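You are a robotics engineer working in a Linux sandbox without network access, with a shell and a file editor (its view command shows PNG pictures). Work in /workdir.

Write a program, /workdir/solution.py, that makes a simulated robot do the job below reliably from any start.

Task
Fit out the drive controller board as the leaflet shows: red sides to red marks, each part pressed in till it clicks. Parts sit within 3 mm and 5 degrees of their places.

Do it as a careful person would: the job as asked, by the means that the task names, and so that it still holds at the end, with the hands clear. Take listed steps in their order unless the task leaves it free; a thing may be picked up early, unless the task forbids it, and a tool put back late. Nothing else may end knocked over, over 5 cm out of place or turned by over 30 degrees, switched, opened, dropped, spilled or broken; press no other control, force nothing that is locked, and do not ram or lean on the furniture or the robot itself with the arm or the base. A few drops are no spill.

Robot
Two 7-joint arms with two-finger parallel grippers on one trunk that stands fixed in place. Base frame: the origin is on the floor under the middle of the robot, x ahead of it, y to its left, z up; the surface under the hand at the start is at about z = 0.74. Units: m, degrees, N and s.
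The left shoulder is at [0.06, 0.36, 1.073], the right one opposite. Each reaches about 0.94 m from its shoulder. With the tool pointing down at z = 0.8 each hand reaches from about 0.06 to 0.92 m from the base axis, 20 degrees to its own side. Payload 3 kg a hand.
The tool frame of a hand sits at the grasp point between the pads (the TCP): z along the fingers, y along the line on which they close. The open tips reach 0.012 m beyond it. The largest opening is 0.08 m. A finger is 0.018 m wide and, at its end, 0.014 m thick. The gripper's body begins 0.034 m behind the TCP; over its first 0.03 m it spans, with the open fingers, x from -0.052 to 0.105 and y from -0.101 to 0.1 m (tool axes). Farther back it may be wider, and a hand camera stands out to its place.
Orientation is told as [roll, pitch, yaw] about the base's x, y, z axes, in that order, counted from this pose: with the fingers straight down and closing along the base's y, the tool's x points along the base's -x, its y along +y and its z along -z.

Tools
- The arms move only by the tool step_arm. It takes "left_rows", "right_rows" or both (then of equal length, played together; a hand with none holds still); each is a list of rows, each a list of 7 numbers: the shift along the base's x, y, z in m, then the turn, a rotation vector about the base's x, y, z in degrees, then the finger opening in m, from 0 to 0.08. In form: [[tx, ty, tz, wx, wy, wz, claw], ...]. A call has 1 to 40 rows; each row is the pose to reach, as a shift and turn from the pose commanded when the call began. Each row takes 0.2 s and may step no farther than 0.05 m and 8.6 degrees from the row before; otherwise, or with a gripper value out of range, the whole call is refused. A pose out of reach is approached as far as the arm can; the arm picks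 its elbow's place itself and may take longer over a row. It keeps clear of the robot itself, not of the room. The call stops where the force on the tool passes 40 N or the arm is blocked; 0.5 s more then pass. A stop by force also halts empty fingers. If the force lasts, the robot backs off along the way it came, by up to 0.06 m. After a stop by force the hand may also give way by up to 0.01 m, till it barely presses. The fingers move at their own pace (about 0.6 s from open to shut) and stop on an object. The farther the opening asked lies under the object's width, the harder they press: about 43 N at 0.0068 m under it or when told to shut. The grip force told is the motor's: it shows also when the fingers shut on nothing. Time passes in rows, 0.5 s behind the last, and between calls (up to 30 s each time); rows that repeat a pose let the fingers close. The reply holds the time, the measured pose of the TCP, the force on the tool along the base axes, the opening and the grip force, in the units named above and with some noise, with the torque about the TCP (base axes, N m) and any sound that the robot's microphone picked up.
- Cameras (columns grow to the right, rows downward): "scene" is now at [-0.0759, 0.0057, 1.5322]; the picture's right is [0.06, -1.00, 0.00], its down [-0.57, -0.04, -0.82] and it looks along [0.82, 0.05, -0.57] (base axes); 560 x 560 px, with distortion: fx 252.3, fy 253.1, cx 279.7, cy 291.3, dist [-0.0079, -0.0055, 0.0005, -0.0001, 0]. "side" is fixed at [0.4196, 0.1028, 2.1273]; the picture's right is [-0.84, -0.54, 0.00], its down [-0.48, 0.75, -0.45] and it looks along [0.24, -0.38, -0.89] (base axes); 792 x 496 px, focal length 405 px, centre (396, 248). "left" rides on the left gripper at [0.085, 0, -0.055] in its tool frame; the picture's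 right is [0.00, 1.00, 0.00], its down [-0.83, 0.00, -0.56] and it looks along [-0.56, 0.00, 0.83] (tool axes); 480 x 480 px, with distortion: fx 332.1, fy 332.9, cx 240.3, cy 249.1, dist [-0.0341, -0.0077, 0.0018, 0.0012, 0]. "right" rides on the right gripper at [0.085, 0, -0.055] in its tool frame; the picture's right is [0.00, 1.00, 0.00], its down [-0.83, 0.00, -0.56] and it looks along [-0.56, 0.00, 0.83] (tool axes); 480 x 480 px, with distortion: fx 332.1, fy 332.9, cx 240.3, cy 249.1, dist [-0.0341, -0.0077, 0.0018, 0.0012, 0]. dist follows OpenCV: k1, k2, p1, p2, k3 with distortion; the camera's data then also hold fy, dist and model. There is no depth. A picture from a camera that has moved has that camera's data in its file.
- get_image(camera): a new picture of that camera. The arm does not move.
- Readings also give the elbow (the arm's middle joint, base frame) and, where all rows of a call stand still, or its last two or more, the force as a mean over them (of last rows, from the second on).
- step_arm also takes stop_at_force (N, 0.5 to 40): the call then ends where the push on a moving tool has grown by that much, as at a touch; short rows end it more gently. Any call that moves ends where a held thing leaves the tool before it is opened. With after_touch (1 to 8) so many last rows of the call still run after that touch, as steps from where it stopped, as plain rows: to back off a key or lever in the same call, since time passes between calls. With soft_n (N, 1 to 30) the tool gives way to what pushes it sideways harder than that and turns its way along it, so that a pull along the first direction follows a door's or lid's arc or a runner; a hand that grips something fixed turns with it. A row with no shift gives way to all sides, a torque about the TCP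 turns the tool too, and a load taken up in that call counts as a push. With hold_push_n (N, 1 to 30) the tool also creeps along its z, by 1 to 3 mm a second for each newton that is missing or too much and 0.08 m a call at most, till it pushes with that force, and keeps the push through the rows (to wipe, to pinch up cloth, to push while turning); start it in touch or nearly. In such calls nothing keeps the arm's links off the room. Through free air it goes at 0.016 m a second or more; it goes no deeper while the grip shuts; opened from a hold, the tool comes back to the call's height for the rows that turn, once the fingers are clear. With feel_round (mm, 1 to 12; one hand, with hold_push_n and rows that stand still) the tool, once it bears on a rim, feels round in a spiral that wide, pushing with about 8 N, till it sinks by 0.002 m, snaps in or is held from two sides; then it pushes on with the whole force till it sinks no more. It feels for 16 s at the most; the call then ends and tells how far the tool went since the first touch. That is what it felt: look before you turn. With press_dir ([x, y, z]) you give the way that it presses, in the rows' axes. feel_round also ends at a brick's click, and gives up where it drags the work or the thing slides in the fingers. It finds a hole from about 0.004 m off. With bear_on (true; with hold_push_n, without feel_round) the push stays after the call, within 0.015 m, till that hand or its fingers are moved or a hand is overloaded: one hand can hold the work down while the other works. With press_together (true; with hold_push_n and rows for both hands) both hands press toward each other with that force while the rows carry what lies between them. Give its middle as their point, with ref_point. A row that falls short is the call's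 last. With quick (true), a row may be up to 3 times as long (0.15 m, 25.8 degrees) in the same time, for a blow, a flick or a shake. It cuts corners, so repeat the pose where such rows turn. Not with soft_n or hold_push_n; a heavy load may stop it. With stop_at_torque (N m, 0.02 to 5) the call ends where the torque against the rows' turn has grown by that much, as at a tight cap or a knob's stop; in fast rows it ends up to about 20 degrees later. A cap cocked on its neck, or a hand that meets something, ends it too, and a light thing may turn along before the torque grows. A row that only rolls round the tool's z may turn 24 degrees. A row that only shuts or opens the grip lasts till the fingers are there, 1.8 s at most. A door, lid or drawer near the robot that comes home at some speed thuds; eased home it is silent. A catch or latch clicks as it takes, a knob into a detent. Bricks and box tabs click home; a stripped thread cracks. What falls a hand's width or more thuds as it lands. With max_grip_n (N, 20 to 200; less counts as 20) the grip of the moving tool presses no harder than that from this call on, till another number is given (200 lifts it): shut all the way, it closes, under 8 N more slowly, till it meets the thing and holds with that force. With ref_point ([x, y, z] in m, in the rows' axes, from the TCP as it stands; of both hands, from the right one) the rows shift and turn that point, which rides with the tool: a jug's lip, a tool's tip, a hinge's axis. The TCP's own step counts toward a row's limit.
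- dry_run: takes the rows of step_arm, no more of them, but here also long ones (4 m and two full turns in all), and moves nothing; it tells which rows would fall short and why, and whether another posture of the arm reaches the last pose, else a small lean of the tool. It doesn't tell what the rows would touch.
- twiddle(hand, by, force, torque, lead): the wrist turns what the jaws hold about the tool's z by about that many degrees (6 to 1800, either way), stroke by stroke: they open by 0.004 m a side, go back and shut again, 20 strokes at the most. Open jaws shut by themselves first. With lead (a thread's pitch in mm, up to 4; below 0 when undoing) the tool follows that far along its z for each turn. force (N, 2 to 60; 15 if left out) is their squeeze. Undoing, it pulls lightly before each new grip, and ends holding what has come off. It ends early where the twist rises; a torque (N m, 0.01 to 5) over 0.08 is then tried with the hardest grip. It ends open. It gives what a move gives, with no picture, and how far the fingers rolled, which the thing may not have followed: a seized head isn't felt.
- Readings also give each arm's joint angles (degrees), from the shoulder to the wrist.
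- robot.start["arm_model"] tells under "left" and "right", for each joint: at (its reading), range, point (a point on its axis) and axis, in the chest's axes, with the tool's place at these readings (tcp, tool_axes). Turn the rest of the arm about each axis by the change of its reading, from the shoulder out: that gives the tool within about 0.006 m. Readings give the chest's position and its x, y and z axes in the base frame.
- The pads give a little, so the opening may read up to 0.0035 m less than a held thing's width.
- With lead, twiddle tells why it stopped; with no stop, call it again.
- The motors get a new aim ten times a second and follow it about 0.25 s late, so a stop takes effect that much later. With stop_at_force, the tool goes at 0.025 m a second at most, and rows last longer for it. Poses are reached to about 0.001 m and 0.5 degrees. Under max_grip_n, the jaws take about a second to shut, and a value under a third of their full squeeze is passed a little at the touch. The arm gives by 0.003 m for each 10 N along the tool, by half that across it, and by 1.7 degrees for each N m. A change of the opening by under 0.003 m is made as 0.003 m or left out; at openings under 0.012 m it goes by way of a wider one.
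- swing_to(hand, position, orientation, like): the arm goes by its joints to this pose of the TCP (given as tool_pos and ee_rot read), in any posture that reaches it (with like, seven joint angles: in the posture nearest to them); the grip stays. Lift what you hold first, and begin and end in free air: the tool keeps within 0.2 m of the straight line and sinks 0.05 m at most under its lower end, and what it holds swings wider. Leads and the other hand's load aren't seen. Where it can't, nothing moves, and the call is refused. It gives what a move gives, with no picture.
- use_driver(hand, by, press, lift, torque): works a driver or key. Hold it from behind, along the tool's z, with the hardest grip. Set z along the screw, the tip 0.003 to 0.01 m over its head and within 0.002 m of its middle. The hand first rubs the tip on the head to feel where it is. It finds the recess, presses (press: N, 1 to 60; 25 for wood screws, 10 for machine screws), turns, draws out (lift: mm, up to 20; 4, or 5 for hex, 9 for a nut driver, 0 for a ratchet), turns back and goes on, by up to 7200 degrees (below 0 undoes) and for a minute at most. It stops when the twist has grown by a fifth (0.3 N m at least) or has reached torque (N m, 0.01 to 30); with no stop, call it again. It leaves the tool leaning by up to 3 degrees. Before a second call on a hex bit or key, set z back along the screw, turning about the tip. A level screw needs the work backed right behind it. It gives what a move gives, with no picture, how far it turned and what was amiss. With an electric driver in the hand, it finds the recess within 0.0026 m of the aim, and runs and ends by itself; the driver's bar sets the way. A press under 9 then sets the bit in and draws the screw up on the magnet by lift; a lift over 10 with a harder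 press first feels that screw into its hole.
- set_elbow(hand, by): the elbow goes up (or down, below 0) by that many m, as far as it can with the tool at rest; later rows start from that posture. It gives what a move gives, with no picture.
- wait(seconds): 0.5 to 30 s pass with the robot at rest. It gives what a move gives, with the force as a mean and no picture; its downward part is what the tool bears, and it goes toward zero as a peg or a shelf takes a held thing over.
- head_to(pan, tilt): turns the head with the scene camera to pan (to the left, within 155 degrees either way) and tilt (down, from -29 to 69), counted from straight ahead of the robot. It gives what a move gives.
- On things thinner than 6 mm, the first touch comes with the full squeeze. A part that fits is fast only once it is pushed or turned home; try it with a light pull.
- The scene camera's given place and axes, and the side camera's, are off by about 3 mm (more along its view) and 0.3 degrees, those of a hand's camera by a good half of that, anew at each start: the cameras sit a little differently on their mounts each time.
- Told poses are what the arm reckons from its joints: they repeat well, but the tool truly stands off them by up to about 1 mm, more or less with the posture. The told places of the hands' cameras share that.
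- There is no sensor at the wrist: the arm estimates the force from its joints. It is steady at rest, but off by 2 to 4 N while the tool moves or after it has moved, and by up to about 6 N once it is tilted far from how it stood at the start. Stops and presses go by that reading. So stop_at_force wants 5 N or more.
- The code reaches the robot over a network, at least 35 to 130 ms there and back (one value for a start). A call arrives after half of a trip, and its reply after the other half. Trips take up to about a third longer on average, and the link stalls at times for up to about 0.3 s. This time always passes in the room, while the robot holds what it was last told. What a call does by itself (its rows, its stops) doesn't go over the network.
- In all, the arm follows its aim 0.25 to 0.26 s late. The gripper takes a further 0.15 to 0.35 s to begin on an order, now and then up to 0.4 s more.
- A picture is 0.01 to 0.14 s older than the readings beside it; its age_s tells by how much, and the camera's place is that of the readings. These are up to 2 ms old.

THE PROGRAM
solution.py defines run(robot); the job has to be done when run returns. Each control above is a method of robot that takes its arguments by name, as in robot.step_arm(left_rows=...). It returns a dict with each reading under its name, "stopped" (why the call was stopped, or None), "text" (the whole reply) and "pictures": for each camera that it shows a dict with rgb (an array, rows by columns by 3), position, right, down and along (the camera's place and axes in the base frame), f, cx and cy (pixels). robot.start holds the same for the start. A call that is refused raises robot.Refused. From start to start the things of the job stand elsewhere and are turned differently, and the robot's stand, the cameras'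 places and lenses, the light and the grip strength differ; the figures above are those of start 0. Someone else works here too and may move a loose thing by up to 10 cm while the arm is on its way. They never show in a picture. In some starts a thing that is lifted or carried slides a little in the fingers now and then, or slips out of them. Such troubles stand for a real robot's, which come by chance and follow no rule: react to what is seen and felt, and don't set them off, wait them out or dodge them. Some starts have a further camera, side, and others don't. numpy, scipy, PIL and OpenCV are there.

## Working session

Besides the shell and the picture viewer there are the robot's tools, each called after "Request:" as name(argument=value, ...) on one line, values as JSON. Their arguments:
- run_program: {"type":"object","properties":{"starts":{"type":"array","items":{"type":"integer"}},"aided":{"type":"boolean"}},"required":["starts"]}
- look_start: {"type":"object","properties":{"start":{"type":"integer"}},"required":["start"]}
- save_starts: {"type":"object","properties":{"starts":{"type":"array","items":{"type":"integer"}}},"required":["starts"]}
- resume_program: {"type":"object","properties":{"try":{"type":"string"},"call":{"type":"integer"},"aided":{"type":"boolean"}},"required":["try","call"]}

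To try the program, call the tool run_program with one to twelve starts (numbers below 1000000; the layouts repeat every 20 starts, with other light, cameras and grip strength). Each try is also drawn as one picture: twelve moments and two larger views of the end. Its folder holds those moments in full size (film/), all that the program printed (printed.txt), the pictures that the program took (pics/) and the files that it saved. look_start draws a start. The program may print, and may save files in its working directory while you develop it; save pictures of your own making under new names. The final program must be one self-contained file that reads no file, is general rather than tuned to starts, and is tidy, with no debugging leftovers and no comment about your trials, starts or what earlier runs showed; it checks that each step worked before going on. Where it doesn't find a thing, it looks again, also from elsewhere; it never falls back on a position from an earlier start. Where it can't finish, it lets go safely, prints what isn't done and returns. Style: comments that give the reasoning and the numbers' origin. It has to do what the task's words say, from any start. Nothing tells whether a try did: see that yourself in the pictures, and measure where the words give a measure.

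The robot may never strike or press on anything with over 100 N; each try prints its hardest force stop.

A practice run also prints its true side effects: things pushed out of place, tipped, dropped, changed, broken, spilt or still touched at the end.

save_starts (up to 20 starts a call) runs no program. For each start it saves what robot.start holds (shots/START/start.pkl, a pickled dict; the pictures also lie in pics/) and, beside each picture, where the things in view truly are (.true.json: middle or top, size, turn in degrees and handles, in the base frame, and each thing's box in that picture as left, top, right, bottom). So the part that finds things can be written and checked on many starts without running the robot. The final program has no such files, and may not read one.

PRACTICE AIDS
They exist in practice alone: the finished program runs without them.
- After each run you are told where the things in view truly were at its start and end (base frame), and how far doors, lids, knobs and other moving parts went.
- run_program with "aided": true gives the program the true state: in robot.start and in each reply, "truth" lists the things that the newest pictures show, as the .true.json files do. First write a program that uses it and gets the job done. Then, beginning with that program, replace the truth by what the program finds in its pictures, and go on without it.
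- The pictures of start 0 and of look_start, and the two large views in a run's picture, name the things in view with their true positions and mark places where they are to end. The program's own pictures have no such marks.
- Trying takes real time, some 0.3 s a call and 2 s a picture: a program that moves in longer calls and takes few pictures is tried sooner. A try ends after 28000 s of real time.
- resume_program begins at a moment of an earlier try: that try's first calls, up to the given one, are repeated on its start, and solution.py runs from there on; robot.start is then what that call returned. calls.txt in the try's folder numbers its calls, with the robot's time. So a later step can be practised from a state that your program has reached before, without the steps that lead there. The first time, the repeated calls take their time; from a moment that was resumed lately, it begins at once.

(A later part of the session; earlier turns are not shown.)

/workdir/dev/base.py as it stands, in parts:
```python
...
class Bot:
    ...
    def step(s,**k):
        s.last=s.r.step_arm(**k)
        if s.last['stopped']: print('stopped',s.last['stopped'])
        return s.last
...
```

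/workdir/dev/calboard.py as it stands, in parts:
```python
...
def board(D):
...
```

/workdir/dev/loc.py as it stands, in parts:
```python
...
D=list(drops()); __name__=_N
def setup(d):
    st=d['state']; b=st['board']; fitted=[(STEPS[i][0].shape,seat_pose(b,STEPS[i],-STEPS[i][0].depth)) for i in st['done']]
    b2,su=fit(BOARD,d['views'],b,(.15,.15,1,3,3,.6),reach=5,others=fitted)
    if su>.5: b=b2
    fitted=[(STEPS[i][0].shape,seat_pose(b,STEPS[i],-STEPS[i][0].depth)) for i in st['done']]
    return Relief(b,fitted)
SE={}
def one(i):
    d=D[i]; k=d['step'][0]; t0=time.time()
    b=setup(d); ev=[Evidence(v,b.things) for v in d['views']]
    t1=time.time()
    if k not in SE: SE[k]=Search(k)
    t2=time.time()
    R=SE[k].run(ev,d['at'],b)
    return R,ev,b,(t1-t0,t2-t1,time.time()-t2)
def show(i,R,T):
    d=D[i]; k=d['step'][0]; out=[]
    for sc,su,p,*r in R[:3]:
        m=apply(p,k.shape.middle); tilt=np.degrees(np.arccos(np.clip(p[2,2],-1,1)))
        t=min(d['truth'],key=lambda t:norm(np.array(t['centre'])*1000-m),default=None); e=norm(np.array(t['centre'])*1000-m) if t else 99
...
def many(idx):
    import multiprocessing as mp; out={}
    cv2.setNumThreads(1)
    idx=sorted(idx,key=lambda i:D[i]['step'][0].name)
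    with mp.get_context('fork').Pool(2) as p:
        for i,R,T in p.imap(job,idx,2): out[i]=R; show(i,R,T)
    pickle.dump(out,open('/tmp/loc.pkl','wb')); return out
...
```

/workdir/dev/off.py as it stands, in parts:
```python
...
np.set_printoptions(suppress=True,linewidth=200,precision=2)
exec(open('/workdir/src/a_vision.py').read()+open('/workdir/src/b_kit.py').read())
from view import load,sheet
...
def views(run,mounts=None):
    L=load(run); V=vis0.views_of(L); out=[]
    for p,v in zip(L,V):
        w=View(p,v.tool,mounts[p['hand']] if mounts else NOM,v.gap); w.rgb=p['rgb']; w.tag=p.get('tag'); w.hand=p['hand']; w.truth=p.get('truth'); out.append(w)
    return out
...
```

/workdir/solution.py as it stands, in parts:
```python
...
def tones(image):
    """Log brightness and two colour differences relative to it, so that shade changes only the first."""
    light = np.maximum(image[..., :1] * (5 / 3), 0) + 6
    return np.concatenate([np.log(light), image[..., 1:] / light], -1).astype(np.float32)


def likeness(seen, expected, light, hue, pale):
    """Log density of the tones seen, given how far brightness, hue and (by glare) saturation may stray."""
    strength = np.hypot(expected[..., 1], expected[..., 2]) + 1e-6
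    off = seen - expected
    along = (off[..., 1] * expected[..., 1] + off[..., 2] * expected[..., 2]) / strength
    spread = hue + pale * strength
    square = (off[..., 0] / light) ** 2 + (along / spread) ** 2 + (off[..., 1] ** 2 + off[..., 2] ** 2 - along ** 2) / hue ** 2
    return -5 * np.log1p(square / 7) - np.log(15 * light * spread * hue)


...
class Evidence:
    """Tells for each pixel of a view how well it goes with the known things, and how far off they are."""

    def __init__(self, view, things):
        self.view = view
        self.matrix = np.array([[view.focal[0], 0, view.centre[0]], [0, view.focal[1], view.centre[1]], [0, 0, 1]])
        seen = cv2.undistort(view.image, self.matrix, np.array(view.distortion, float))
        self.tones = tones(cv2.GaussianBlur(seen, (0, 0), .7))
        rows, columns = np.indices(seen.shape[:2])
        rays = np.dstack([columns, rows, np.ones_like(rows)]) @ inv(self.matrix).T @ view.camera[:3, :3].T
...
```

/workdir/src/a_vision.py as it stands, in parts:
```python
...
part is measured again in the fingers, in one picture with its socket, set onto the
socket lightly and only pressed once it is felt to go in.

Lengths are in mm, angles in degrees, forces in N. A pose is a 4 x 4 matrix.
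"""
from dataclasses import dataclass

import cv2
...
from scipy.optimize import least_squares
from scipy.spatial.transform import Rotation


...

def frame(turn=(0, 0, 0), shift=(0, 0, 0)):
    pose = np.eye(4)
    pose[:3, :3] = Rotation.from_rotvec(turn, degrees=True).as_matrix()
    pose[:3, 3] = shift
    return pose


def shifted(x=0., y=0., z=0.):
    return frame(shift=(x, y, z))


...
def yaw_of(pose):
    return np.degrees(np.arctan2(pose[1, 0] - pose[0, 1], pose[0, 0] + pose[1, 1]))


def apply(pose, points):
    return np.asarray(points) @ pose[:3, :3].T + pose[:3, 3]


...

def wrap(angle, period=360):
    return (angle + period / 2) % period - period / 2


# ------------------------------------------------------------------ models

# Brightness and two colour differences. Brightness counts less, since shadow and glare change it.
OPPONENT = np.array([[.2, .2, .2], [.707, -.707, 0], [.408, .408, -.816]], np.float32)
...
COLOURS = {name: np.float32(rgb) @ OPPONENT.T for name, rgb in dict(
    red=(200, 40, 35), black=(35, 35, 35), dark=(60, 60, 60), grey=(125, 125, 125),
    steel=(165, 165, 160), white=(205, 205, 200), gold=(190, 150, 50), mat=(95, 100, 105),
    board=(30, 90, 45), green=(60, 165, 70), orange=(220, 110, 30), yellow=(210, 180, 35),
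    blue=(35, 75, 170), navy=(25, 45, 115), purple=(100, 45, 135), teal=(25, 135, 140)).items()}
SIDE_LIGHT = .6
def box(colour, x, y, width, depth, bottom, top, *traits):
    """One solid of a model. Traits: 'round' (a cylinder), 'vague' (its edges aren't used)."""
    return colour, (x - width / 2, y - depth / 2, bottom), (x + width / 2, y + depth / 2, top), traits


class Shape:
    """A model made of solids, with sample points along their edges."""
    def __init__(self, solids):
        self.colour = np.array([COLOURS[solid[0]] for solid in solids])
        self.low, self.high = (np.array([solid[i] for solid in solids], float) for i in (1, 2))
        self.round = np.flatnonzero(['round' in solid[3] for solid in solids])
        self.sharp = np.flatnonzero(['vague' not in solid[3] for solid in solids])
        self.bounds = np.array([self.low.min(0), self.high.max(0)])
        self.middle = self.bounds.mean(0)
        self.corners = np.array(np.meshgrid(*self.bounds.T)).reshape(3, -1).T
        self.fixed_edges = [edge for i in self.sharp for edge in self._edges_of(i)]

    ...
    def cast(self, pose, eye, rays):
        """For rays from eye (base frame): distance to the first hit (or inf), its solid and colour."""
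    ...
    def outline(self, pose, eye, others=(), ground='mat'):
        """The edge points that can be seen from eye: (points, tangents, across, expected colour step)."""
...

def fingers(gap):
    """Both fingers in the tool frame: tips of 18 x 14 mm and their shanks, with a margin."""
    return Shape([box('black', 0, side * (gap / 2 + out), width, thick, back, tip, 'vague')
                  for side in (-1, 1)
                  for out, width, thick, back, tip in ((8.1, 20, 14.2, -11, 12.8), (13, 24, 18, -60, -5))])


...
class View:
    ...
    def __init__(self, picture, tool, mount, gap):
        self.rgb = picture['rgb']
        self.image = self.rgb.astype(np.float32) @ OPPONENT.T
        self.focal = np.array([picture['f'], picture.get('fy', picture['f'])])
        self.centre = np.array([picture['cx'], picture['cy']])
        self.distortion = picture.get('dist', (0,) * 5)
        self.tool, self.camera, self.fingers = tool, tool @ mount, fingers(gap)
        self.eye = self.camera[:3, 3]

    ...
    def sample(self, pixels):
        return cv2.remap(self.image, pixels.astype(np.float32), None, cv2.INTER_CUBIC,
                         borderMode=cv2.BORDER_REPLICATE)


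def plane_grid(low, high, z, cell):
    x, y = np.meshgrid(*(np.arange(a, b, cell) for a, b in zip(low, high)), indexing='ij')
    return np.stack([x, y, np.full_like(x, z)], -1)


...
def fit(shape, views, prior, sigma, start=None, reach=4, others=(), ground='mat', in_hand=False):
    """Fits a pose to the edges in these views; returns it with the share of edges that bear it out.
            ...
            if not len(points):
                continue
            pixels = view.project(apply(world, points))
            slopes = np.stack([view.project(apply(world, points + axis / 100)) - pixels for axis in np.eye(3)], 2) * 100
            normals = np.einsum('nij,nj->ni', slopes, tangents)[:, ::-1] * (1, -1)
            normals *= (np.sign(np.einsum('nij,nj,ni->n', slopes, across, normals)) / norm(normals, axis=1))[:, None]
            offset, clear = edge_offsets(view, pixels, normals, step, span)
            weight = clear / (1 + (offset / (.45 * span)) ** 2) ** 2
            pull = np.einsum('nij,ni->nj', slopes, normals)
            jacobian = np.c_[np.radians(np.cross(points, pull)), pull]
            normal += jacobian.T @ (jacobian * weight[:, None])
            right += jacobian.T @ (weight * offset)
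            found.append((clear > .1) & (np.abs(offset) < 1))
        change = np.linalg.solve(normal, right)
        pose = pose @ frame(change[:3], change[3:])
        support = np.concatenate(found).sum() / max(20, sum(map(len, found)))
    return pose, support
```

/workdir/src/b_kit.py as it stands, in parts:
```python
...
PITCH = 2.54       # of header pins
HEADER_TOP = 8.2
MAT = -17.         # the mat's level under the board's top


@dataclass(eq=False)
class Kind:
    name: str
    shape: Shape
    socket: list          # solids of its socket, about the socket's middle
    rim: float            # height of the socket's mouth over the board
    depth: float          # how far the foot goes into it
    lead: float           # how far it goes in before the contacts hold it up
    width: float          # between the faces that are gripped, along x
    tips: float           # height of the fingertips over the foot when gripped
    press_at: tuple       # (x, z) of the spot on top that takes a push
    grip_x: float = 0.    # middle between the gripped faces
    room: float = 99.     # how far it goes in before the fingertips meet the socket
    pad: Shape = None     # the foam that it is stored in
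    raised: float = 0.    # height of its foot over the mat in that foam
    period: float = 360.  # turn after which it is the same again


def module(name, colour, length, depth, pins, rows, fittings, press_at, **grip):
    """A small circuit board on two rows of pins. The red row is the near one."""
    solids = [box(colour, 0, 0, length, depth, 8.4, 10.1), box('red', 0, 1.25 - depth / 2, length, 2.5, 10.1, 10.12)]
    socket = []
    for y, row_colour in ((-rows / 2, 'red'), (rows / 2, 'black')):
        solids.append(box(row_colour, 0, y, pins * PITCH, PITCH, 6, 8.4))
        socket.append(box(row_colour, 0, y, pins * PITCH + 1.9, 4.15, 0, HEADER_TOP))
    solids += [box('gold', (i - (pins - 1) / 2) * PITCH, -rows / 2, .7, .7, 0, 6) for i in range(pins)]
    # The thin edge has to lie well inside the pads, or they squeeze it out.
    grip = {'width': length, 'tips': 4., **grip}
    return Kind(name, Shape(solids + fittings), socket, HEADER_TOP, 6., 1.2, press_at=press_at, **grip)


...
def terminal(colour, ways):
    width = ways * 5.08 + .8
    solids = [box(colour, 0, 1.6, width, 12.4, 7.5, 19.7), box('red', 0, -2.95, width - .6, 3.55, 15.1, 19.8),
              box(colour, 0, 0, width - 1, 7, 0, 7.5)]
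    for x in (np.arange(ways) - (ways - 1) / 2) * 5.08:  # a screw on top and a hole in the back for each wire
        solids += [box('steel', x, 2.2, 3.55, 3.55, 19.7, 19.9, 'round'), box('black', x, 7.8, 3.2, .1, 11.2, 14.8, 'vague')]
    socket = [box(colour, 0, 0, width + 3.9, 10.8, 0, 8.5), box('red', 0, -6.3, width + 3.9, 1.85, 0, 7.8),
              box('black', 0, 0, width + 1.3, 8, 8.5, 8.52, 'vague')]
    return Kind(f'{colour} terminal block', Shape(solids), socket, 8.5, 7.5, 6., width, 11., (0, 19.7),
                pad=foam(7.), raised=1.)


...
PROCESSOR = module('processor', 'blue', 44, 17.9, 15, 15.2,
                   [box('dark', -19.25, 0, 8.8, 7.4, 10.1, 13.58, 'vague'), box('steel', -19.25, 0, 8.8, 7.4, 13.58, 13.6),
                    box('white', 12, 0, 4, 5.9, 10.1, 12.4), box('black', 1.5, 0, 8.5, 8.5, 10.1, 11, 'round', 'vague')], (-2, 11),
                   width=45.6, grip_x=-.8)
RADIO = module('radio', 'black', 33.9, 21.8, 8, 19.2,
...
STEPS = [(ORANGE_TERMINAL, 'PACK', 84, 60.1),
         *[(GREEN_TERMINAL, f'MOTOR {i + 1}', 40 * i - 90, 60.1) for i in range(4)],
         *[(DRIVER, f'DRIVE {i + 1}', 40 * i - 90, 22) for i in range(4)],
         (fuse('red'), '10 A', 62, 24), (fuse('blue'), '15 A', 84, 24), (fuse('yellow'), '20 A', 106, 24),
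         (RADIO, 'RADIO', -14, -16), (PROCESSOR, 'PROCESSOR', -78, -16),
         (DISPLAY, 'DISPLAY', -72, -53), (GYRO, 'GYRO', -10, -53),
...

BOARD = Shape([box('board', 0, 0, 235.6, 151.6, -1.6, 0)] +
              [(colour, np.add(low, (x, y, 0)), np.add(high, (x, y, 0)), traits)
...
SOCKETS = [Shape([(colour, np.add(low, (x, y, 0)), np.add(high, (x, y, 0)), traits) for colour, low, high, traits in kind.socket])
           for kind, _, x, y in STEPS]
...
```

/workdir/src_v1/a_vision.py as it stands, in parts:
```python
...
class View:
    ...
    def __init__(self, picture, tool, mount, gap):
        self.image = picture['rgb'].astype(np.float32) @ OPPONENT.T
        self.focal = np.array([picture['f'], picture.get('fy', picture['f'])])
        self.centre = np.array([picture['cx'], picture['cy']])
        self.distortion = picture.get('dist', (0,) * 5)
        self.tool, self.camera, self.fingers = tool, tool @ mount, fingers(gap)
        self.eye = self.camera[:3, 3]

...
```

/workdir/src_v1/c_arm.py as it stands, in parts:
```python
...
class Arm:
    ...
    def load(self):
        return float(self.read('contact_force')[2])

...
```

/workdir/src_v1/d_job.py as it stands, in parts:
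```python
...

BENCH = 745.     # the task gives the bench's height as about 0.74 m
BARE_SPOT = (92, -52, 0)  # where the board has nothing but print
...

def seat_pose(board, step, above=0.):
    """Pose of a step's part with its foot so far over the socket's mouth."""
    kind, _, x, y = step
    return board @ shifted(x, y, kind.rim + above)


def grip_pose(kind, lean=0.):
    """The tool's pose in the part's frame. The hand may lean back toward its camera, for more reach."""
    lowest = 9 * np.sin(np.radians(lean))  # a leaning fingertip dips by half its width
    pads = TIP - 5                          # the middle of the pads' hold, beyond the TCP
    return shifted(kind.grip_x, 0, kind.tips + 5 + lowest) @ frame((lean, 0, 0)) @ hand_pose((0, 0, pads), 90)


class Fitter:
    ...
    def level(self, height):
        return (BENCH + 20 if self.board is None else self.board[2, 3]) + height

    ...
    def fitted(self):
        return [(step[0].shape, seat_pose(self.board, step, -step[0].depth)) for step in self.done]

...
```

View /tmp/a.png

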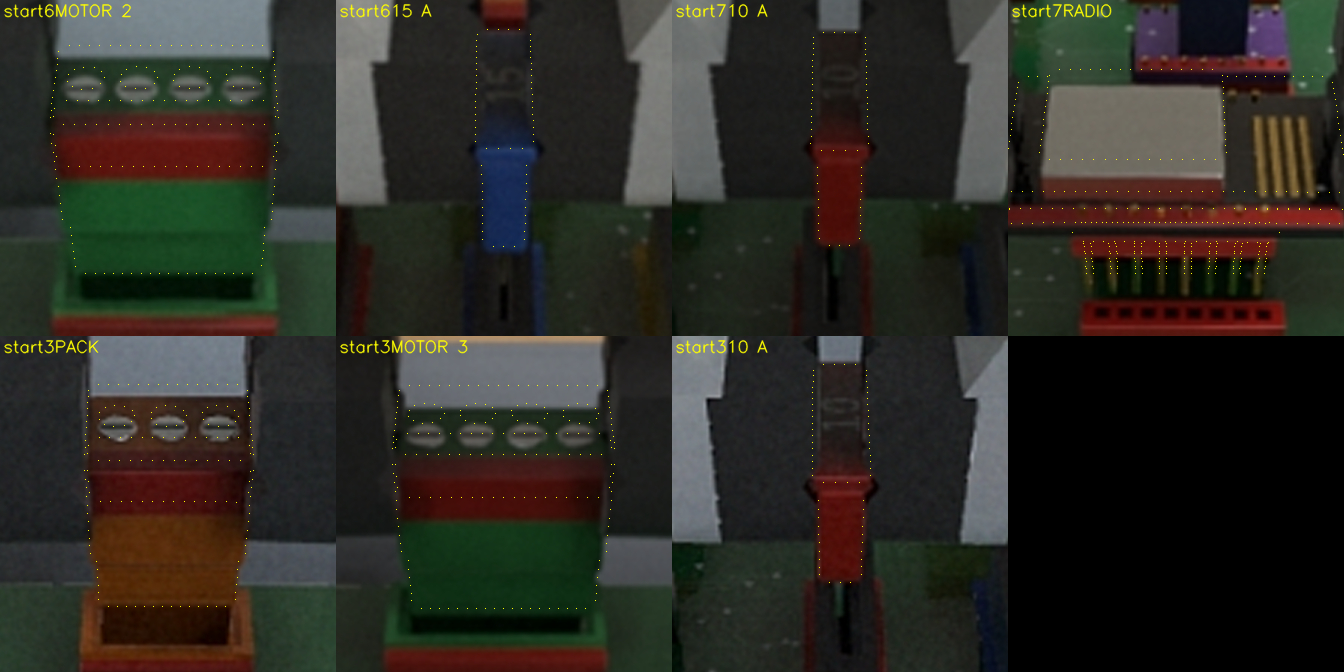

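```bash
cd /workdir && grep -n -A40 "===== DISPLAY #339" runs/010_start10/trace.txt | tail -22 | cut -c1-210; grep -B2 -A4 "left the tool" runs/010_start10/trace.txt | cut -c1-250 | head -8
```

```text
516-  #351 t554 l land<insert pos [643.4   3.6 795. ] d [1.2  0.09 0.46] [0.0, -0.1, -0.1] F [-0.4, 0.8, 1.3] gap 38.6  
517-  #352 t556 l land<insert pos [642.5   3.5 795.2] d [ 0.61 -0.    0.7 ] [0.0, -0.1, -0.1] F [0.1, -0.3, 1.1] gap 38.6  
518-  #353 t558 l push<insert pos [642.5   3.1 792.6] d [ 0.61 -0.4   5.6 ] [0.0, -0.2, -0.1] F [-4.3, 2.2, 10.7] gap 38.6  
519-  #354 t559 l push<insert pos [642.4   3.1 792.5] d [ 1.9  -1.25  9.5 ] [-0.2, -0.5, 0.0] F [-4.2, 2.1, 17.3] gap 38.6  
520-  #355 t561 l push<insert pos [642.4   3.1 792.5] d [ 2.47 -1.6  13.5 ] [-0.2, -0.7, 0.0] F [-4.2, 1.8, 23.5] gap 38.6  
521-  #356 t562 l push<insert pos [642.4   3.2 792.4] d [ 3.05 -1.86 17.4 ] [-0.3, -0.8, 0.0] F [-4.9, 3.6, 30.6] gap 38.6  
522-  #357 t564 l push<insert pos [642.5   3.2 792.1] d [ 3.71 -2.2  21.1 ] [-0.4, -0.9, 0.0] F [-7.6, 5.4, 36.5] gap 38.6  
523-  #358 t566 l relax<insert pos [642.3   3.4 790.3] d [-0.2  0.2 -1.8] [-0.5, -0.8, 0.1] F [-0.3, 0.9, -3.9] gap 38.6  
524-  #359 t567 l insert<do pos [643.2   2.9 797.8] d [ 0.55 -0.69 -0.6 ] [-0.1, -0.2, 0.2] F [1.9, -2.8, -4.4] gap 38.6  
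525-  #360 look 73 measure<insert
526-  MATCH BOARD measure<insert 0.22 [  0.01  -0.1  -89.68 701.58 -69.34 768.58]
527-  FIT BOARD measure<insert [73] d [-0.02  0.01  0.27  0.49  6.13  0.21] sup 0.27 at [701.72 -68.6  768.79]
528-  #361 look 74 run<run
529-  #362 t569 l run<run pos [643.6   2.5 842.5] d [ 0.95 -1.09  4.1 ] [-0.1, -0.3, 0.1] F [0.2, -0.5, 0.9] gap 38.6 NOT THERE 
530-  #363 t571 l travel<run pos [619.6 251.5 777.3] d [-0.4   1.5  -3.28] [0.3, 0.2, 0.0] F [0.2, 0.4, 1.4] gap 38.6 NOT THERE 
531-  #364 t573 l grip<run pos [619.6 251.  777.2] d [ 0.  -0.5 -0.1] [0.3, 0.2, 0.1] F [0.0, 0.3, 1.7] gap 79.9  
532-  #365 t575 l travel<look_at pos [616.    2.3 863.8] d [ 0.3  -0.6   0.22] [0.0, 0.1, 0.1] F [-0.5, 0.1, 1.2] gap 79.9  
533-  #366 look 75 look_at<run
534-  #367 t578 l travel<look_at pos [634.   28.1 863.4] d [ 0.21 -0.64 -0.18] [0.1, 0.0, -69.8] F [-0.3, -0.6, 1.1] gap 79.9  
535-  #368 look 76 look_at<run
536-  #369 t583 l travel<look_at pos [633.9 -24.  863.2] d [ 0.11 -1.06 -0.38] [-0.2, -0.1, 70.3] F [0.5, -0.4, 1.4] gap 79.9  
537-  #370 look 77 look_at<run
  #33 t68 r grip<pick pos [ 828.9 -351.9  775.2] d [ 0.54  0.16 -0.24] [-0.1, 0.0, 1.2] F [-1.6, 0.2, -0.3] gap 15.3  
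  #34 t68 r pick<do pos [ 828.8 -352.   788.8] d [ 0.44  0.06 -0.64] [-0.1, 0.0, 1.2] F [-1.8, -1.9, -1.7] gap 15.3  
  #35 t70 r travel<insert pos [ 755.7 -151.1  817.7] d [ 0.22  0.57 -0.05] [-0.3, 0.5, 0.4] F [-0.5, -0.8, -0.7] gap 0.0 NOT THERE ['stopped in row 7 (right hand): the held thing left the tool; the commanded pose is now the measured one']
  #36 look 10 run<run
  #37 t71 r run<run pos [ 755.9 -151.4  857.8] d [ 0.2 -0.3  0.1] [-0.1, 0.5, 0.5] F [-0.6, -1.2, -1.1] gap 0.0  
  #38 t73 r travel<look_at pos [ 727.7 -151.5  863.4] d [-0.5  -0.4  -0.01] [0.0, -0.2, 0.0] F [-0.2, -0.3, -0.7] gap 79.7  
  #39 look 11 look_at<run
```

```bash
cd /workdir && rm -rf src_v2 && cp -r src src_v2 && python - <<'EOF'
import re
p='src/a_vision.py'; s=open(p).read()
def rep(a,b,n=1):
    global s
    assert s.count(a)>=1,a
    s=s.replace(a,b) if n==0 else s.replace(a,b,n)
rep('''socket lightly and only pressed once it is felt to go in.
''','''socket lightly and only pressed once it is felt to go in. A part that slips out is
searched for in any pose, stood up again on a bare spot of the board and then fitted.
''')
rep('''from dataclasses import dataclass
''','''from collections import defaultdict
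from dataclasses import dataclass
from functools import cache
from itertools import islice, product
''')
rep('''from scipy.spatial.transform import Rotation
''','''from scipy.spatial import ConvexHull
from scipy.spatial.transform import Rotation
''')
rep('''def frame(turn=(0, 0, 0), shift=(0, 0, 0)):
    pose = np.eye(4)
    pose[:3, :3] = Rotation.from_rotvec(turn, degrees=True).as_matrix()
    pose[:3, 3] = shift
    return pose
''','''UP = np.array([0, 0, 1.])


def frame(turn=(0, 0, 0), shift=(0, 0, 0)):
    """A pose from a rotation vector and a shift, or many poses from many of them."""
    pose = np.tile(np.eye(4), (*np.broadcast_shapes(np.shape(turn), np.shape(shift))[:-1], 1, 1))
    pose[..., :3, :3] = Rotation.from_rotvec(turn, degrees=True).as_matrix()
    pose[..., :3, 3] = shift
    return pose
''')
rep('''    return np.degrees(np.arctan2(pose[1, 0] - pose[0, 1], pose[0, 0] + pose[1, 1]))
''','''    return np.degrees(np.arctan2(pose[..., 1, 0] - pose[..., 0, 1], pose[..., 0, 0] + pose[..., 1, 1]))


def tilt_of(pose):
    return angle_of(pose[..., 2, 2])


def angle_of(cosine):
    return np.degrees(np.arccos(np.clip(cosine, -1, 1)))
''')
rep('''    return np.asarray(points) @ pose[:3, :3].T + pose[:3, 3]
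''','''    """Points carried by a pose; by many poses, a set of points for each."""
    shift = pose[:3, 3] if pose.ndim == 2 else pose[..., None, :3, 3]
    return np.asarray(points) @ pose[..., :3, :3].swapaxes(-1, -2) + shift
''')
rep("teal=(25, 135, 140)).items()}","teal=(25, 135, 140),\n    foreign=(255, 120, 255)).items()}")
rep('''        self.corners = np.array(np.meshgrid(*self.bounds.T)).reshape(3, -1).T
''','''        self.corners = lattice(*self.bounds.T)
''')
rep('''def wrap(angle, period=360):
    return (angle + period / 2) % period - period / 2
''','''def wrap(angle, period=360):
    return (angle + period / 2) % period - period / 2


def lattice(*axes):
    return np.array(list(product(*axes)), float)
''')
rep('''def fingers(gap):
    """Both fingers in the tool frame: tips of 18 x 14 mm and their shanks, with a margin."""''','''def fingers(gap):
    """Both fingers as the camera sees them: tips of 18 x 14 mm and their shanks.

    They get a margin, except on the pads, which give and so leave a held part's edges in sight.
    """''')
rep('''        self.rgb = picture['rgb']
        self.image = self.rgb.astype(np.float32) @ OPPONENT.T
''','''        self.image = picture['rgb'].astype(np.float32) @ OPPONENT.T
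''')
open(p,'w').write(s)

p='src/b_kit.py'; s=open(p).read()
rep('''MAT = -17.         # the mat's level under the board's top
''','''MAT = -17.         # the mat's level under the board's top
BENCH = -28.       # and the bench's
''')
rep('''    pad: Shape = None     # the foam that it is stored in
''','''    pins: float = 0.      # length of pins that are too fine to search by
    pad: Shape = None     # the foam that it is stored in
''')
rep('''    for y, row_colour in ((-rows / 2, 'red'), (rows / 2, 'black')):
        solids.append(box(row_colour, 0, y, pins * PITCH, PITCH, 6, 8.4))
        socket.append(box(row_colour, 0, y, pins * PITCH + 1.9, 4.15, 0, HEADER_TOP))
    solids += [box('gold', (i - (pins - 1) / 2) * PITCH, -rows / 2, .7, .7, 0, 6) for i in range(pins)]
''','''    for y, row_colour, traits in ((-rows / 2, 'red', ()), (rows / 2, 'black', ('vague',))):
        solids.append(box(row_colour, 0, y, pins * PITCH, PITCH, 6, 8.4))
        solids += [box('gold', (i - (pins - 1) / 2) * PITCH, y, .7, .7, 0, 6, *traits) for i in range(pins)]
        socket.append(box(row_colour, 0, y, pins * PITCH + 1.9, 4.15, 0, HEADER_TOP))
''')
rep("press_at=press_at, **grip)","press_at=press_at, pins=6., **grip)")
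rep('''        solids += [box('steel', x, 2.2, 3.55, 3.55, 19.7, 19.9, 'round'), box('black', x, 7.8, 3.2, .1, 11.2, 14.8, 'vague')]
''','''        solids += [box('steel', x, 2.2, 3.55, 3.55, 19.7, 19.9, 'round'),
                   box('black', x, 7.8, 3.2, .1, 11.2, 14.8, 'vague')]
''')
rep('''                   [box('dark', -19.25, 0, 8.8, 7.4, 10.1, 13.58, 'vague'), box('steel', -19.25, 0, 8.8, 7.4, 13.58, 13.6),
                    box('white', 12, 0, 4, 5.9, 10.1, 12.4), box('black', 1.5, 0, 8.5, 8.5, 10.1, 11, 'round', 'vague')], (-2, 11),
                   width=45.6, grip_x=-.8)''','''                   [box('dark', -19.25, 0, 8.8, 7.4, 10.1, 13.58, 'vague'),
                    box('steel', -19.25, 0, 8.8, 7.4, 13.58, 13.6), box('white', 12, 0, 4, 5.9, 10.1, 12.4),
                    box('black', 1.5, 0, 8.5, 8.5, 10.1, 11, 'round', 'vague')], (-2, 11), width=45.6, grip_x=-.8)''')
s=s[:s.index("BOARD = Shape([box('board'")]+'''SOCKETS = [[(colour, np.add(low, (x, y, 0)), np.add(high, (x, y, 0)), traits)
            for colour, low, high, traits in kind.socket] for kind, _, x, y in STEPS]
BARE_BOARD = [box('board', 0, 0, 235.6, 151.6, -1.6, 0)]
BOARD = Shape(sum(SOCKETS, BARE_BOARD))
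# The same in pieces, with the ground and the metal plate that the board is screwed to.
SCENERY = [Shape(solids) for solids in ([box('mat', 0, 0, 1200, 800, BENCH, MAT, 'vague')], BARE_BOARD,
                                        [box('steel', 0, 0, 250, 166, MAT, -10)], *SOCKETS)]


def seat_pose(board, step, above=0.):
    """Pose of a step's part with its foot so far over the socket's mouth."""
    kind, _, x, y = step
    return board @ shifted(x, y, kind.rim + above)


def home_pose(board, step):
    return seat_pose(board, step, -step[0].depth)
'''
open(p,'w').write(s)
EOF
cat > src/b_search.py <<'EOF'


# ------------------------------------------------------------------ finding a part in any pose

class Relief:
    """The board with what is fitted, and its ground: as models, and as a map of heights with cells of 1 mm."""
    ORIGIN = np.array([150, 100, 0])

    def __init__(self, board, fitted):
        self.board, self.fitted = board, fitted
        self.things = [(shape, board) for shape in SCENERY] + fitted
        self.heights = np.full((300, 400), BENCH, np.float32)
        self.heights[:, 290:] += 2.5 * np.arange(110)  # the leaflet leans back from 190 mm behind the board's middle
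        for shape, pose in self.things[1:]:
            place = (inv(board) @ pose)[:3, 3] + self.ORIGIN
            for low, high in zip(shape.low + place, shape.high + place):
                cells = self.heights[round(low[0]):round(high[0]), round(low[1]):round(high[1])]
                np.maximum(cells, high[2], out=cells)

    def over(self, points, margin=0, floor=MAT):
        """How high these points lie over all that is within margin of them, on a ground at the level floor."""
        heights = cv2.dilate(np.maximum(self.heights, floor), np.ones((2 * margin + 1,) * 2))
        x, y, z = np.moveaxis(apply(inv(self.board), points) + self.ORIGIN, -1, 0)
        return z - heights[np.clip(x, 0, 299).astype(int), np.clip(y, 0, 399).astype(int)]

    def over_ground(self, points):
        """The same where the ground isn't known: the mat ends about a hand's edge before the board."""
        return np.where(apply(inv(self.board), points)[..., 1] < -95, self.over(points, floor=BENCH), self.over(points))


def tones(image):
    """Log brightness and two colour differences relative to it, so that shade changes only the first."""
    light = np.maximum(image[..., :1] * (5 / 3), 0) + 6
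    return np.concatenate([np.log(light), image[..., 1:] / light], -1).astype(np.float32)


def painted(colour):
    """The tones of a model's colour as pictures show it on average: somewhat darker and paler."""
    return tones(colour) * np.float32([1, .85, .85]) - np.float32([.25, 0, 0])


def likeness(seen, expected, light=.4, hue=.07, pale=.2):
    """Log density of the tones seen, given how far brightness, hue and (by glare) saturation may stray."""
    strength = np.hypot(expected[..., 1], expected[..., 2]) + 1e-6
    off = seen - expected
    along = (off[..., 1] * expected[..., 1] + off[..., 2] * expected[..., 2]) / strength
    across_squared, spread = off[..., 1] ** 2 + off[..., 2] ** 2 - along ** 2, hue + pale * strength
    square = (off[..., 0] / light) ** 2 + (along / spread) ** 2 + across_squared / hue ** 2
    return -5 * np.log1p(square / 7) - np.log(15 * light * spread * hue)  # Student's law, for its wide tails


class Evidence:
    """Tells for each pixel of a view how well it goes with the known things, and how far off they are."""
    GROUND, BOARD, PLATE = range(3)  # the first of the things

    def __init__(self, view, things):
        self.view = view
        self.matrix = np.array([[view.focal[0], 0, view.centre[0]], [0, view.focal[1], view.centre[1]], [0, 0, 1]])
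        seen = cv2.undistort(view.image, self.matrix, np.array(view.distortion, float))
        self.tones = tones(cv2.GaussianBlur(seen, (0, 0), .7))
        self.depth, which, expected = self.draw([*things, (view.fingers, view.tool)])
        self.depth[which == len(things)], self.depth[which == self.GROUND] = 0, 600
        # A model may lie a pixel off.
        self.known = np.max([np.where(np.roll(which, shift, (0, 1)) <= self.BOARD, -9,
                                      likeness(self.tones, np.roll(expected, shift, (0, 1))))
                             for shift in ((0, 0), (0, 1), (0, -1), (1, 0), (-1, 0))], 0)
        grey = np.hypot(self.tones[..., 1], self.tones[..., 2]) < .22
        self.known[(which == self.PLATE) & grey] = 3.5  # bare metal may have any brightness
        self.admit(which == self.BOARD, which == self.BOARD, .2, .06)
        mat = self.admit(which == self.GROUND, (which == self.GROUND) & grey, .08, .03)
        self.lighting = mat - painted(COLOURS['mat'])
        # Whatever else is common on the ground, like foam or wood, is no sign of a part either.
        bins = tuple(np.clip(self.tones * (8, 14, 14) + (-14, 16, 16), 0, 39).astype(int).transpose(2, 0, 1))
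        common = np.zeros((40, 40, 40))
        np.add.at(common, bins, (self.known < 0) * (which == self.GROUND) * 8 * 14 * 14 / which.size)
        self.otherwise = np.logaddexp(self.known, np.log(ndimage.gaussian_filter(common, .8)[bins] / 2 + .1))
        # Edges as the cosine and sine of twice their angle, so that they can be blurred. All clear
        # edges count the same, but those of known things nothing.
        dx, dy = (cv2.Sobel(self.tones * np.float32([1, 1.5, 1.5]), -1, i, 1 - i, scale=1 / 8) for i in (1, 0))
        xx, yy, xy = (dx * dx).sum(2), (dy * dy).sum(2), (dx * dy).sum(2)
        novel = cv2.dilate(cv2.GaussianBlur(np.float32(self.known < 1.5), (0, 0), 1.5), np.ones((5, 5)))
        usual = xx + yy + cv2.dilate(xx + yy, np.ones((5, 5))) / 3 + .025 ** 2
        self.edges = np.array([yy - xx, -2 * xy]) * novel / usual

    def draw(self, things):
        """Pictures of these things: their distance, their number and their tones."""
        view = self.view
        rows, columns = np.indices(self.tones.shape[:2])
        rays = np.dstack([columns, rows, np.ones_like(rows)]) @ inv(self.matrix).T @ view.camera[:3, :3].T
        depths, which, colours = np.full(rows.shape, 600, np.float32), 0 * rows, np.zeros_like(self.tones)
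        for i, (shape, pose) in enumerate(things):
            corners = apply(inv(view.camera) @ pose, shape.corners)
            pixels = ((corners / np.maximum(corners[:, 2:], 1)) @ self.matrix.T)[:, :2]
            (left, top), (right, bottom) = np.clip([pixels.min(0), pixels.max(0) + 2], 0, 1e4).astype(int)
            window = np.s_[top:bottom, left:right] if corners[:, 2].min() > 1 else np.s_[:, :]
            if rays[window].size:
                depth, _, colour = shape.cast(pose, view.eye, rays[window].reshape(-1, 3))
                nearer = depth.reshape(depths[window].shape) < depths[window]
                depths[window][nearer], colours[window][nearer] = depth[nearer.ravel()], colour[nearer.ravel()]
                which[window][nearer] = i
        return depths, which, painted(colours)

    def admit(self, surface, sample, light, hue):
        """Takes a plain surface as known, lit or in shadow, and returns its tones from place to place.

        The lamp and its glare change them slowly across the picture, so they are a running median of
        the sample. Black and white squares in place of all other pixels leave that median as it is.
        """
        small = np.clip((self.tones[::4, ::4] - (4, 0, 0)) * 80 + 128, 0, 255)
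        small = np.where(sample[::4, ::4, None], small, np.indices(small.shape[:2]).sum(0)[..., None] % 2 * 255)
        small = cv2.medianBlur(np.rint(small).astype(np.uint8), 25).astype(np.float32)
        local = (cv2.resize(small, surface.shape[::-1]) - 128) / 80 + np.float32([4, 0, 0])
        plain = np.logaddexp(likeness(self.tones, local, light, hue) - .3,
                             likeness(self.tones, local - np.float32([.45, 0, 0]), .25, hue * 1.3, .3) - 2)
        near = cv2.dilate(np.uint8(surface), np.ones((3, 3))) > 0
        self.known[near] = np.maximum(self.known, plain)[near]
        return local

    def pixels(self, local):
        """For columns of points in the camera's frame: their index in a flattened picture, and if they show."""
        height, width = self.depth.shape
        column, row = ((local[..., i, :] / local[..., 2, :] * np.float32(self.matrix[i, i])
                        + np.float32(self.matrix[i, 2] + .5)).astype(np.int32) for i in (0, 1))
        pixel = np.where((column > 0) & (column < width) & (row > 0) & (row < height), row * width + column, 0)
        return pixel, (pixel > 0) & (local[..., 2, :] < self.depth.ravel()[pixel] + 2)

    def read(self, picture, points, hidden):
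        """A picture's values at points of the base frame."""
        pixel, shown = self.pixels(apply(inv(self.view.camera), points).swapaxes(-1, -2))
        return np.where(shown, picture.ravel()[pixel], hidden)

    def favour(self, colours):
        """For each colour, in light and in shade: how much each pixel speaks for it, from -1 to 1."""
        maps = []
        for colour, shade in product(colours, (1, SIDE_LIGHT)):
            expected = painted(colour * shade)
            like = likeness(self.tones, expected)
            misfit = like - likeness(expected, expected)
            if shade == 1:  # an upward face is lit like the mat about it
                like = np.logaddexp(like, likeness(self.tones, expected + self.lighting, .1, .04) - .7)
            maps.append(np.maximum(like - self.otherwise, misfit * .7 - .7))
        return np.tanh(np.float32(maps) / 3)


class Looks:
    """What a kind of part shows toward each of many directions, as points on its faces and on its edges."""
    FACE, EDGE = 120, 60

    def __init__(self, kind):
        shape = kind.shape
        self.colours, colour_of = np.unique(shape.colour, axis=0, return_inverse=True)
        k = np.arange(400) + .5
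        z, angle = 1 - k / 200, k * np.pi * (3 - np.sqrt(5))  # a Fibonacci lattice on the sphere
        self.directions = np.c_[np.sqrt(1 - z * z) * np.cos(angle), np.sqrt(1 - z * z) * np.sin(angle), z]
        self.radius = norm(np.ptp(shape.bounds, axis=0)) / 2
        grid = plane_grid((-1, -1), (1, 1), 0, 1 / 22).reshape(-1, 3) * self.radius
        askew = frame((30, -10, 0))  # lit like this, all three sides of a box differ
        tables, channels = [], []
        for direction in self.directions:
            eye = shape.middle + 200 * direction
            rays = Rotation.align_vectors(direction, UP)[0].apply(grid) - 200 * direction
            distance, solid, _ = shape.cast(np.eye(4), eye, rays)
            hits = np.flatnonzero(np.isfinite(distance))
            # Small marks tell which way round it lies, so they get more than their share of the points.
            colour = colour_of[solid[hits]]
            share = np.cumsum((np.bincount(colour)[colour] + len(hits) / 12) ** -.6)
            chosen = hits[np.searchsorted(share, np.linspace(0, share[-1], self.FACE))]
            points, solid = eye + rays[chosen] * distance[chosen, None], solid[chosen]
            outward = (points - (shape.low + shape.high)[solid] / 2) / (shape.high - shape.low)[solid]
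            normals = np.where(np.abs(outward) == np.abs(outward).max(1)[:, None], np.sign(outward), 0)
            edges, tangents, _, _ = shape.outline(askew, apply(askew, eye), ground='foreign')
            chosen = np.flatnonzero(edges[:, 2] > kind.pins - .1)
            chosen = chosen[np.linspace(0, len(chosen) - 1, self.EDGE).astype(int)]
            tables.append(((np.vstack([points, edges[chosen]]) - shape.middle).T, normals.T, tangents[chosen].T, len(hits)))
            channels.append(2 * colour_of[solid])
        self.points, self.normals, self.tangents, self.area = map(np.float32, zip(*tables))
        self.channel, self.area = np.array(channels), self.area / self.area.mean()
        # Points of the body, which stays out of a socket even where the foot is in one.
        body = self.points[:, :, :self.FACE].transpose(0, 2, 1).reshape(-1, 3)
        self.body = np.random.default_rng(0).choice(body[body[:, 2] + shape.middle[2] > min(kind.depth, 9)], 40)


looks_of = cache(Looks)


class Search:
    """Looks for one kind of part in any pose, by trying many poses on the evidence of several views."""
    QUARTER_TURNS = Rotation.create_group('O')

    def __init__(self, kind, views, relief, random):
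        self.shape, self.looks, self.views, self.relief, self.random = kind.shape, looks_of(kind), views, relief, random
        self.evidence = [Evidence(view, relief.things) for view in views]
        self.favours = [seen.favour(self.looks.colours) for seen in self.evidence]
        # Blurred maps draw a rough pose in; sharp ones tell near poses apart.
        self.soft, self.sharp = ([(ndimage.gaussian_filter(favour, (0, blur, blur)),
                                   ndimage.gaussian_filter(seen.edges, (0, blur, blur)) * gain)
                                  for seen, favour in zip(self.evidence, self.favours)]
                                 for blur, gain in ((2, 2.2), (.7, 1.2)))

    def score(self, maps, turns, middles):
        """How well the faces' colours and the edges' directions bear out each pose, less its sinking into things."""
        looks, face, total = self.looks, Looks.FACE, 0
        for seen, (favour, edges) in zip(self.evidence, maps):
            eye, axes = seen.view.eye, seen.view.camera[:3, :3]
            k = (np.float32(np.einsum('nij,ni->nj', turns, eye - middles)) @ np.float32(looks.directions.T)).argmax(1)
            rotation, middle = np.float32(axes.T @ turns), np.float32((middles - eye) @ axes)
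            pixel, shown = seen.pixels(rotation @ looks.points[k] + middle[..., None])
            shaded = (np.float32(turns[:, 2:]) @ looks.normals[k])[:, 0] < .55
            faces = favour.ravel()[(looks.channel[k] + shaded) * seen.depth.size + pixel[:, :face]]
            flatten = rotation[:, :2] - middle[:, :2, None] / middle[:, 2:, None] * rotation[:, 2:]
            x, y = (flatten @ looks.tangents[k]).transpose(1, 0, 2)
            cos, sin = edges.reshape(2, -1)[:, pixel[:, face:]]
            lines = (cos * (x * x - y * y) + sin * 2 * x * y) / (x * x + y * y + .01)
            total += np.where(shown[:, :face], faces, -.05).mean(1) * looks.area[k] * .8
            total += (lines * shown[:, face:]).mean(1)
        sunk = -self.relief.over_ground(looks.body @ turns.transpose(0, 2, 1) + middles[:, None])
        return total / len(self.evidence) - np.clip(sunk - 1, 0, 3).mean(1) * .6

    def improve(self, turns, middles, *rounds):
        """Each round keeps so many poses, and of so many random variations of each the best."""
        for keep, tries, spread, maps in rounds:
            wobble = self.random.normal(0, spread, (keep * tries, 6))
            wobble[::tries] = 0
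            each = np.repeat(np.arange(keep), tries)
            turns = Rotation.from_rotvec(wobble[:, :3] * 14, degrees=True) * turns[each]
            middles = middles[each] + wobble[:, 3:] * 2
            scores = self.score(maps, turns.as_matrix(), middles)
            best = scores.reshape(keep, tries).argmax(1) + np.arange(keep) * tries
            best = best[np.argsort(-scores[best])]
            turns, middles, scores = turns[best], middles[best], scores[best]
        return turns, middles, scores

    def blobs(self, centre, reach):
        """Yields places about the centre where all views show a patch of the part's colours, best first."""
        floor, size = self.relief.board[2, 3] + MAT, self.looks.radius * .55
        places = np.vstack([plane_grid(centre[:2] - reach, centre[:2] + reach, floor + z, 3).reshape(-1, 3)
                            for z in range(-9, 46, 3)])
        places = places[self.relief.over_ground(places) > 0]
        share = np.bincount(self.looks.channel.ravel() // 2, minlength=len(self.looks.colours)) / self.looks.channel.size
        votes = 0
        for seen, favour in zip(self.evidence, self.favours):
            patches = np.maximum(np.maximum(favour[::2], favour[1::2]), -.15) + .15
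            patches = cv2.GaussianBlur(np.tensordot(np.float32(share), patches, 1), (0, 0), size)
            patches -= cv2.GaussianBlur(patches, (0, 0), size * 2.5) * .6
            votes += np.log(.03 + np.maximum(0, seen.read(patches, places, .03)))
        while votes.max() > -99:
            peak = places[votes.argmax()]
            votes[norm((places - peak) * (1, 1, .6), axis=1) < self.looks.radius * .8] = -99
            yield peak

    def rough(self, place):
        """Rough poses at a place, begun from ones that lie flat and ones that lie anyhow."""
        flat = self.QUARTER_TURNS[self.random.integers(24, size=1500)]
        turns = Rotation.concatenate([Rotation.from_rotvec(self.random.uniform(0, 7, (1500, 1)) * UP) * flat,
                                      Rotation.random(2500, self.random)])
        middles = place + self.random.normal(0, self.looks.radius / 6, (4000, 3))
        return self.improve(turns, middles, (4000, 1, 0, self.soft), (200, 5, 1, self.soft), (100, 8, .7, self.soft))

    def fine(self, turns, middles):
        """Yields (merit, pose) for the best few different poses that come of rough ones."""
        rounds = (70, 20, .6, self.soft), (50, 25, .4, self.soft), (30, 30, .3, self.sharp), (20, 30, .2, self.sharp)
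        turns, middles, _ = self.improve(turns, middles, (100, 12, .8, self.soft), *rounds[:2])
        # A box looks much the same turned by quarters, so those turns of the best pose get two chances each.
        flipped, pivot = turns[0] * self.QUARTER_TURNS, self.looks.body.mean(0)
        middles = np.vstack([middles[:26], *[middles[0] + turns[0].apply(pivot) - flipped.apply(pivot)] * 2])
        turns = Rotation.concatenate([turns[:26], flipped, flipped])
        turns, middles, _ = self.improve(turns, middles, (74, 20, .7, self.soft), *rounds)
        tried = []
        for turn, middle in zip(turns, middles):
            if len(tried) < 4 and all((turn * other.inv()).magnitude() > .2 for other in tried):
                tried.append(turn)
                start = frame(turn.as_rotvec(degrees=True), middle) @ shifted(*-self.shape.middle)
                pose, support = fit(self.shape, self.views, start, (8, 8, 8, 3, 3, 3), reach=3,
                                    others=[(BOARD, self.relief.board), *self.relief.fitted])
                score = self.score(self.sharp, pose[None, :3, :3], apply(pose, self.shape.middle)[None])[0]
                yield score + support / 2, pose

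    def run(self, centre, reach):
        """What is found within reach of the centre: (merit, pose), best first and only one for each place."""
        seeds = sorted(map(self.rough, islice(self.blobs(centre, reach), 14)), key=lambda seed: -seed[2][0])
        finds = sorted((find for seed in seeds[:6] for find in self.fine(*seed[:2])), key=lambda find: -find[0])
        middles = [apply(pose, self.shape.middle) for _, pose in finds]
        return [find for i, find in enumerate(finds) if all(norm(middles[i] - other) > 11 for other in middles[:i])]
EOF
python - <<'EOF'
s=open('/workdir/src/d_job.py').read()
a=s.index('def seat_pose'); b=s.index('def grip_pose')
open('/workdir/src/d_job.py','w').write((s[:a]+s[b:]).replace('BENCH = 745.','BENCH0 = 745.').replace('(BENCH + 20','(BENCH0 + 20'))
s=open('/workdir/dev/loc.py').read()
a=s.index('SE={}'); b=s.index('def job')
s=s[:a]+'''def one(i):
    d=D[i]; k=d['step'][0]; t0=time.time(); b=setup(d)
    R=Search(k,d['views'],b,np.random.default_rng(0)).run(d['at'],110)
    return R,None,b,(time.time()-t0,)
def show(i,R,T):
    d=D[i]; k=d['step'][0]; out=[]
    for sc,p in R[:2]:
        m=apply(p,k.shape.middle); tilt=tilt_of(p)
        t=min(d['truth'],key=lambda t:norm(np.array(t['centre'])*1000-m),default=None); e=norm(np.array(t['centre'])*1000-m) if t else 99
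        out.append('%.2f %s'%(sc,('ok%d/%d'%(tilt,t['tilt']) if e<2.5 and abs(tilt-t['tilt'])<8 else 'BAD%.0f,%d/%d'%(e,tilt,t['tilt'])) if e<15 else '?%d'%tilt))
    print(i,d['step'][1],' | '.join(out),flush=True)
'''+s[b:].replace('R[k][2]','R[k][1]')
open('/workdir/dev/loc.py','w').write(s)
EOF
cat > /tmp/t.py <<'EOF'
exec(open('/workdir/dev/loc.py').read())
R=many(range(len(D))); pickle.dump(R,open('/workdir/dev/loc79.pkl','wb'))
EOF
time OMP_NUM_THREADS=1 python /tmp/t.py | paste - - | column -t -s$'\t'
```

```text
bash: column: command not found

real	4m57.378s
user	9m29.477s
sys	0m4.941s
```

```bash
cd /workdir && ls dev/loc79.pkl; cat > /tmp/t.py <<'EOF'
exec(open('/workdir/dev/loc.py').read())
import os
if not os.path.exists('/workdir/dev/loc79.pkl'):
    R=many(range(len(D))); pickle.dump(R,open('/workdir/dev/loc79.pkl','wb'))
else:
    R=pickle.load(open('/workdir/dev/loc79.pkl','rb'))
    for i in sorted(R): show(i,R[i],0)
EOF
OMP_NUM_THREADS=1 python /tmp/t.py > /tmp/out.txt; paste - - < /tmp/out.txt
```

```text
dev/loc79.pkl
0 PACK 1.33 ok88/90	1 MOTOR 1 1.21 ok89/90 | 1.00 ok5/2
2 MOTOR 2 1.15 ok89/90 | 1.07 ok2/2	3 MOTOR 3 1.26 ok50/53 | 1.08 ok91/90
4 MOTOR 4 1.35 ok0/0 | 1.33 ok49/53	5 DRIVE 1 0.98 ok0/0 | 0.90 ok2/0
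6 DRIVE 2 1.03 ok2/0 | 0.93 ok0/0	7 DRIVE 3 1.12 ok1/0 | 1.11 ok1/0
8 DRIVE 4 1.09 ok0/0 | 1.05 ok1/0	9 10 A 0.92 BAD7,1/180 | 0.67 ?50
10 15 A 1.25 ok40/40 | 0.48 ?83	11 20 A 0.96 ok87/87 | 0.41 ?128
12 RADIO 1.24 ok2/0 | 0.44 ?26	13 PROCESSOR 1.21 ok1/0 | 0.22 ?142
14 DISPLAY 1.06 ?1 | 0.26 ?142	15 GYRO 1.39 ?2 | 0.43 ?157
16 RELAY 1 1.38 ok49/49	17 RELAY 2 0.95 ok58/57 | 0.41 ?79
18 SPEED 1.21 ?0 | 0.47 ?35	19 PACK 1.34 ok1/0
20 MOTOR 1 1.51 ok89/90 | 1.15 ok2/2	21 MOTOR 2 1.55 ok89/90 | 1.30 ok177/180
22 MOTOR 3 1.47 ok89/90 | 1.28 ok178/180	23 MOTOR 4 1.52 ok90/90 | 1.47 ok89/90
24 DRIVE 1 1.11 ok0/0 | 1.08 ok0/0	25 DRIVE 3 1.06 ok1/0 | 1.05 ok0/0
26 DRIVE 4 1.09 ok37/37 | 0.24 ?29	27 10 A 1.10 ok86/87 | 0.68 ?43
28 15 A 1.68 ok89/87 | 0.25 ?66	29 20 A 1.41 BAD1,78/87 | 0.21 ?124
30 RADIO 1.25 ok0/0 | 0.66 ?48	31 PROCESSOR 1.08 ok176/177 | 0.30 ?113
32 DISPLAY 1.28 ?47 | 0.30 ?145	33 GYRO 1.29 ?0 | 0.21 ?88
34 RELAY 1 0.86 ok90/90 | 0.43 ?134	35 RELAY 2 1.34 ?94
36 SPEED 1.15 ?0 | 0.60 ?54	37 DRIVE 1 1.05 ok1/0 | 0.93 ok1/0
38 DRIVE 2 0.97 ok37/37 | 0.09 ?36	39 DRIVE 3 0.98 ok108/110 | 0.95 ok1/0
40 10 A 1.10 ok90/89 | 0.72 ?43	41 15 A 1.50 ok0/0 | 0.07 ?151
42 20 A 1.27 ok38/38 | 0.47 ?138	43 DISPLAY 1.00 ?1 | 0.25 ?141
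44 GYRO 1.32 ?2 | 0.42 ?154	45 RELAY 1 0.51 ?95 | 0.51 BAD15,43/0
46 RELAY 2 1.16 ?89 | 0.37 ?107	47 SPEED 1.10 ?88 | 0.54 ?20
48 DRIVE 1 1.02 ok0/0 | 0.94 ok31/30	49 DRIVE 2 1.08 ok0/0 | 1.06 ok30/30
50 DRIVE 3 1.02 ok37/38 | 0.18 ?138	51 DRIVE 4 1.05 ok15/16 | 0.96 ok38/37
52 10 A 1.63 ok88/87 | 0.56 ?37	53 15 A 1.19 ok39/40 | 0.29 ?96
54 20 A 1.38 BAD7,33/145 | 0.31 ?101	55 RADIO 1.26 ok1/0 | 0.39 ?42
56 PROCESSOR 1.27 ok43/46 | 0.17 ?137	57 DISPLAY 1.17 ?0 | 0.23 ?38
58 GYRO 1.11 ?170 | 0.22 ?66	59 RELAY 1 1.32 ok22/23 | 0.23 ?98
60 RELAY 2 1.23 ok22/22 | 1.08 ok0/0	61 SPEED 1.45 ?0 | 0.61 ?136
62 10 A 0.92 ok86/88 | 0.63 ?49	63 15 A 1.31 ok41/40 | 0.30 ?139
64 20 A 1.62 ok81/87	65 RADIO 1.29 ok0/0 | 0.42 ?139
66 PROCESSOR 1.40 ok0/0 | 0.23 ?138	67 DISPLAY 1.25 ?0 | 0.31 ?13
68 GYRO 1.26 ?7 | 0.65 ?17	69 RELAY 1 1.43 ok94/96
70 RELAY 2 0.93 ?58 | 0.41 ?105	71 SPEED 1.49 ?0 | 0.65 ?52
72 RADIO 1.15 ok28/29 | 0.46 ?42	73 PROCESSOR 1.42 ok0/0 | 0.23 ?133
74 DISPLAY 1.02 ?1 | 0.29 ?121	75 GYRO 0.85 ?77 | 0.61 ?38
76 RELAY 1 1.13 ok89/90 | 0.62 ?90	77 RELAY 2 0.88 ok92/91 | 0.68 ok89/90
78 SPEED 1.46 ok0/0 | 0.65 ?129	
```

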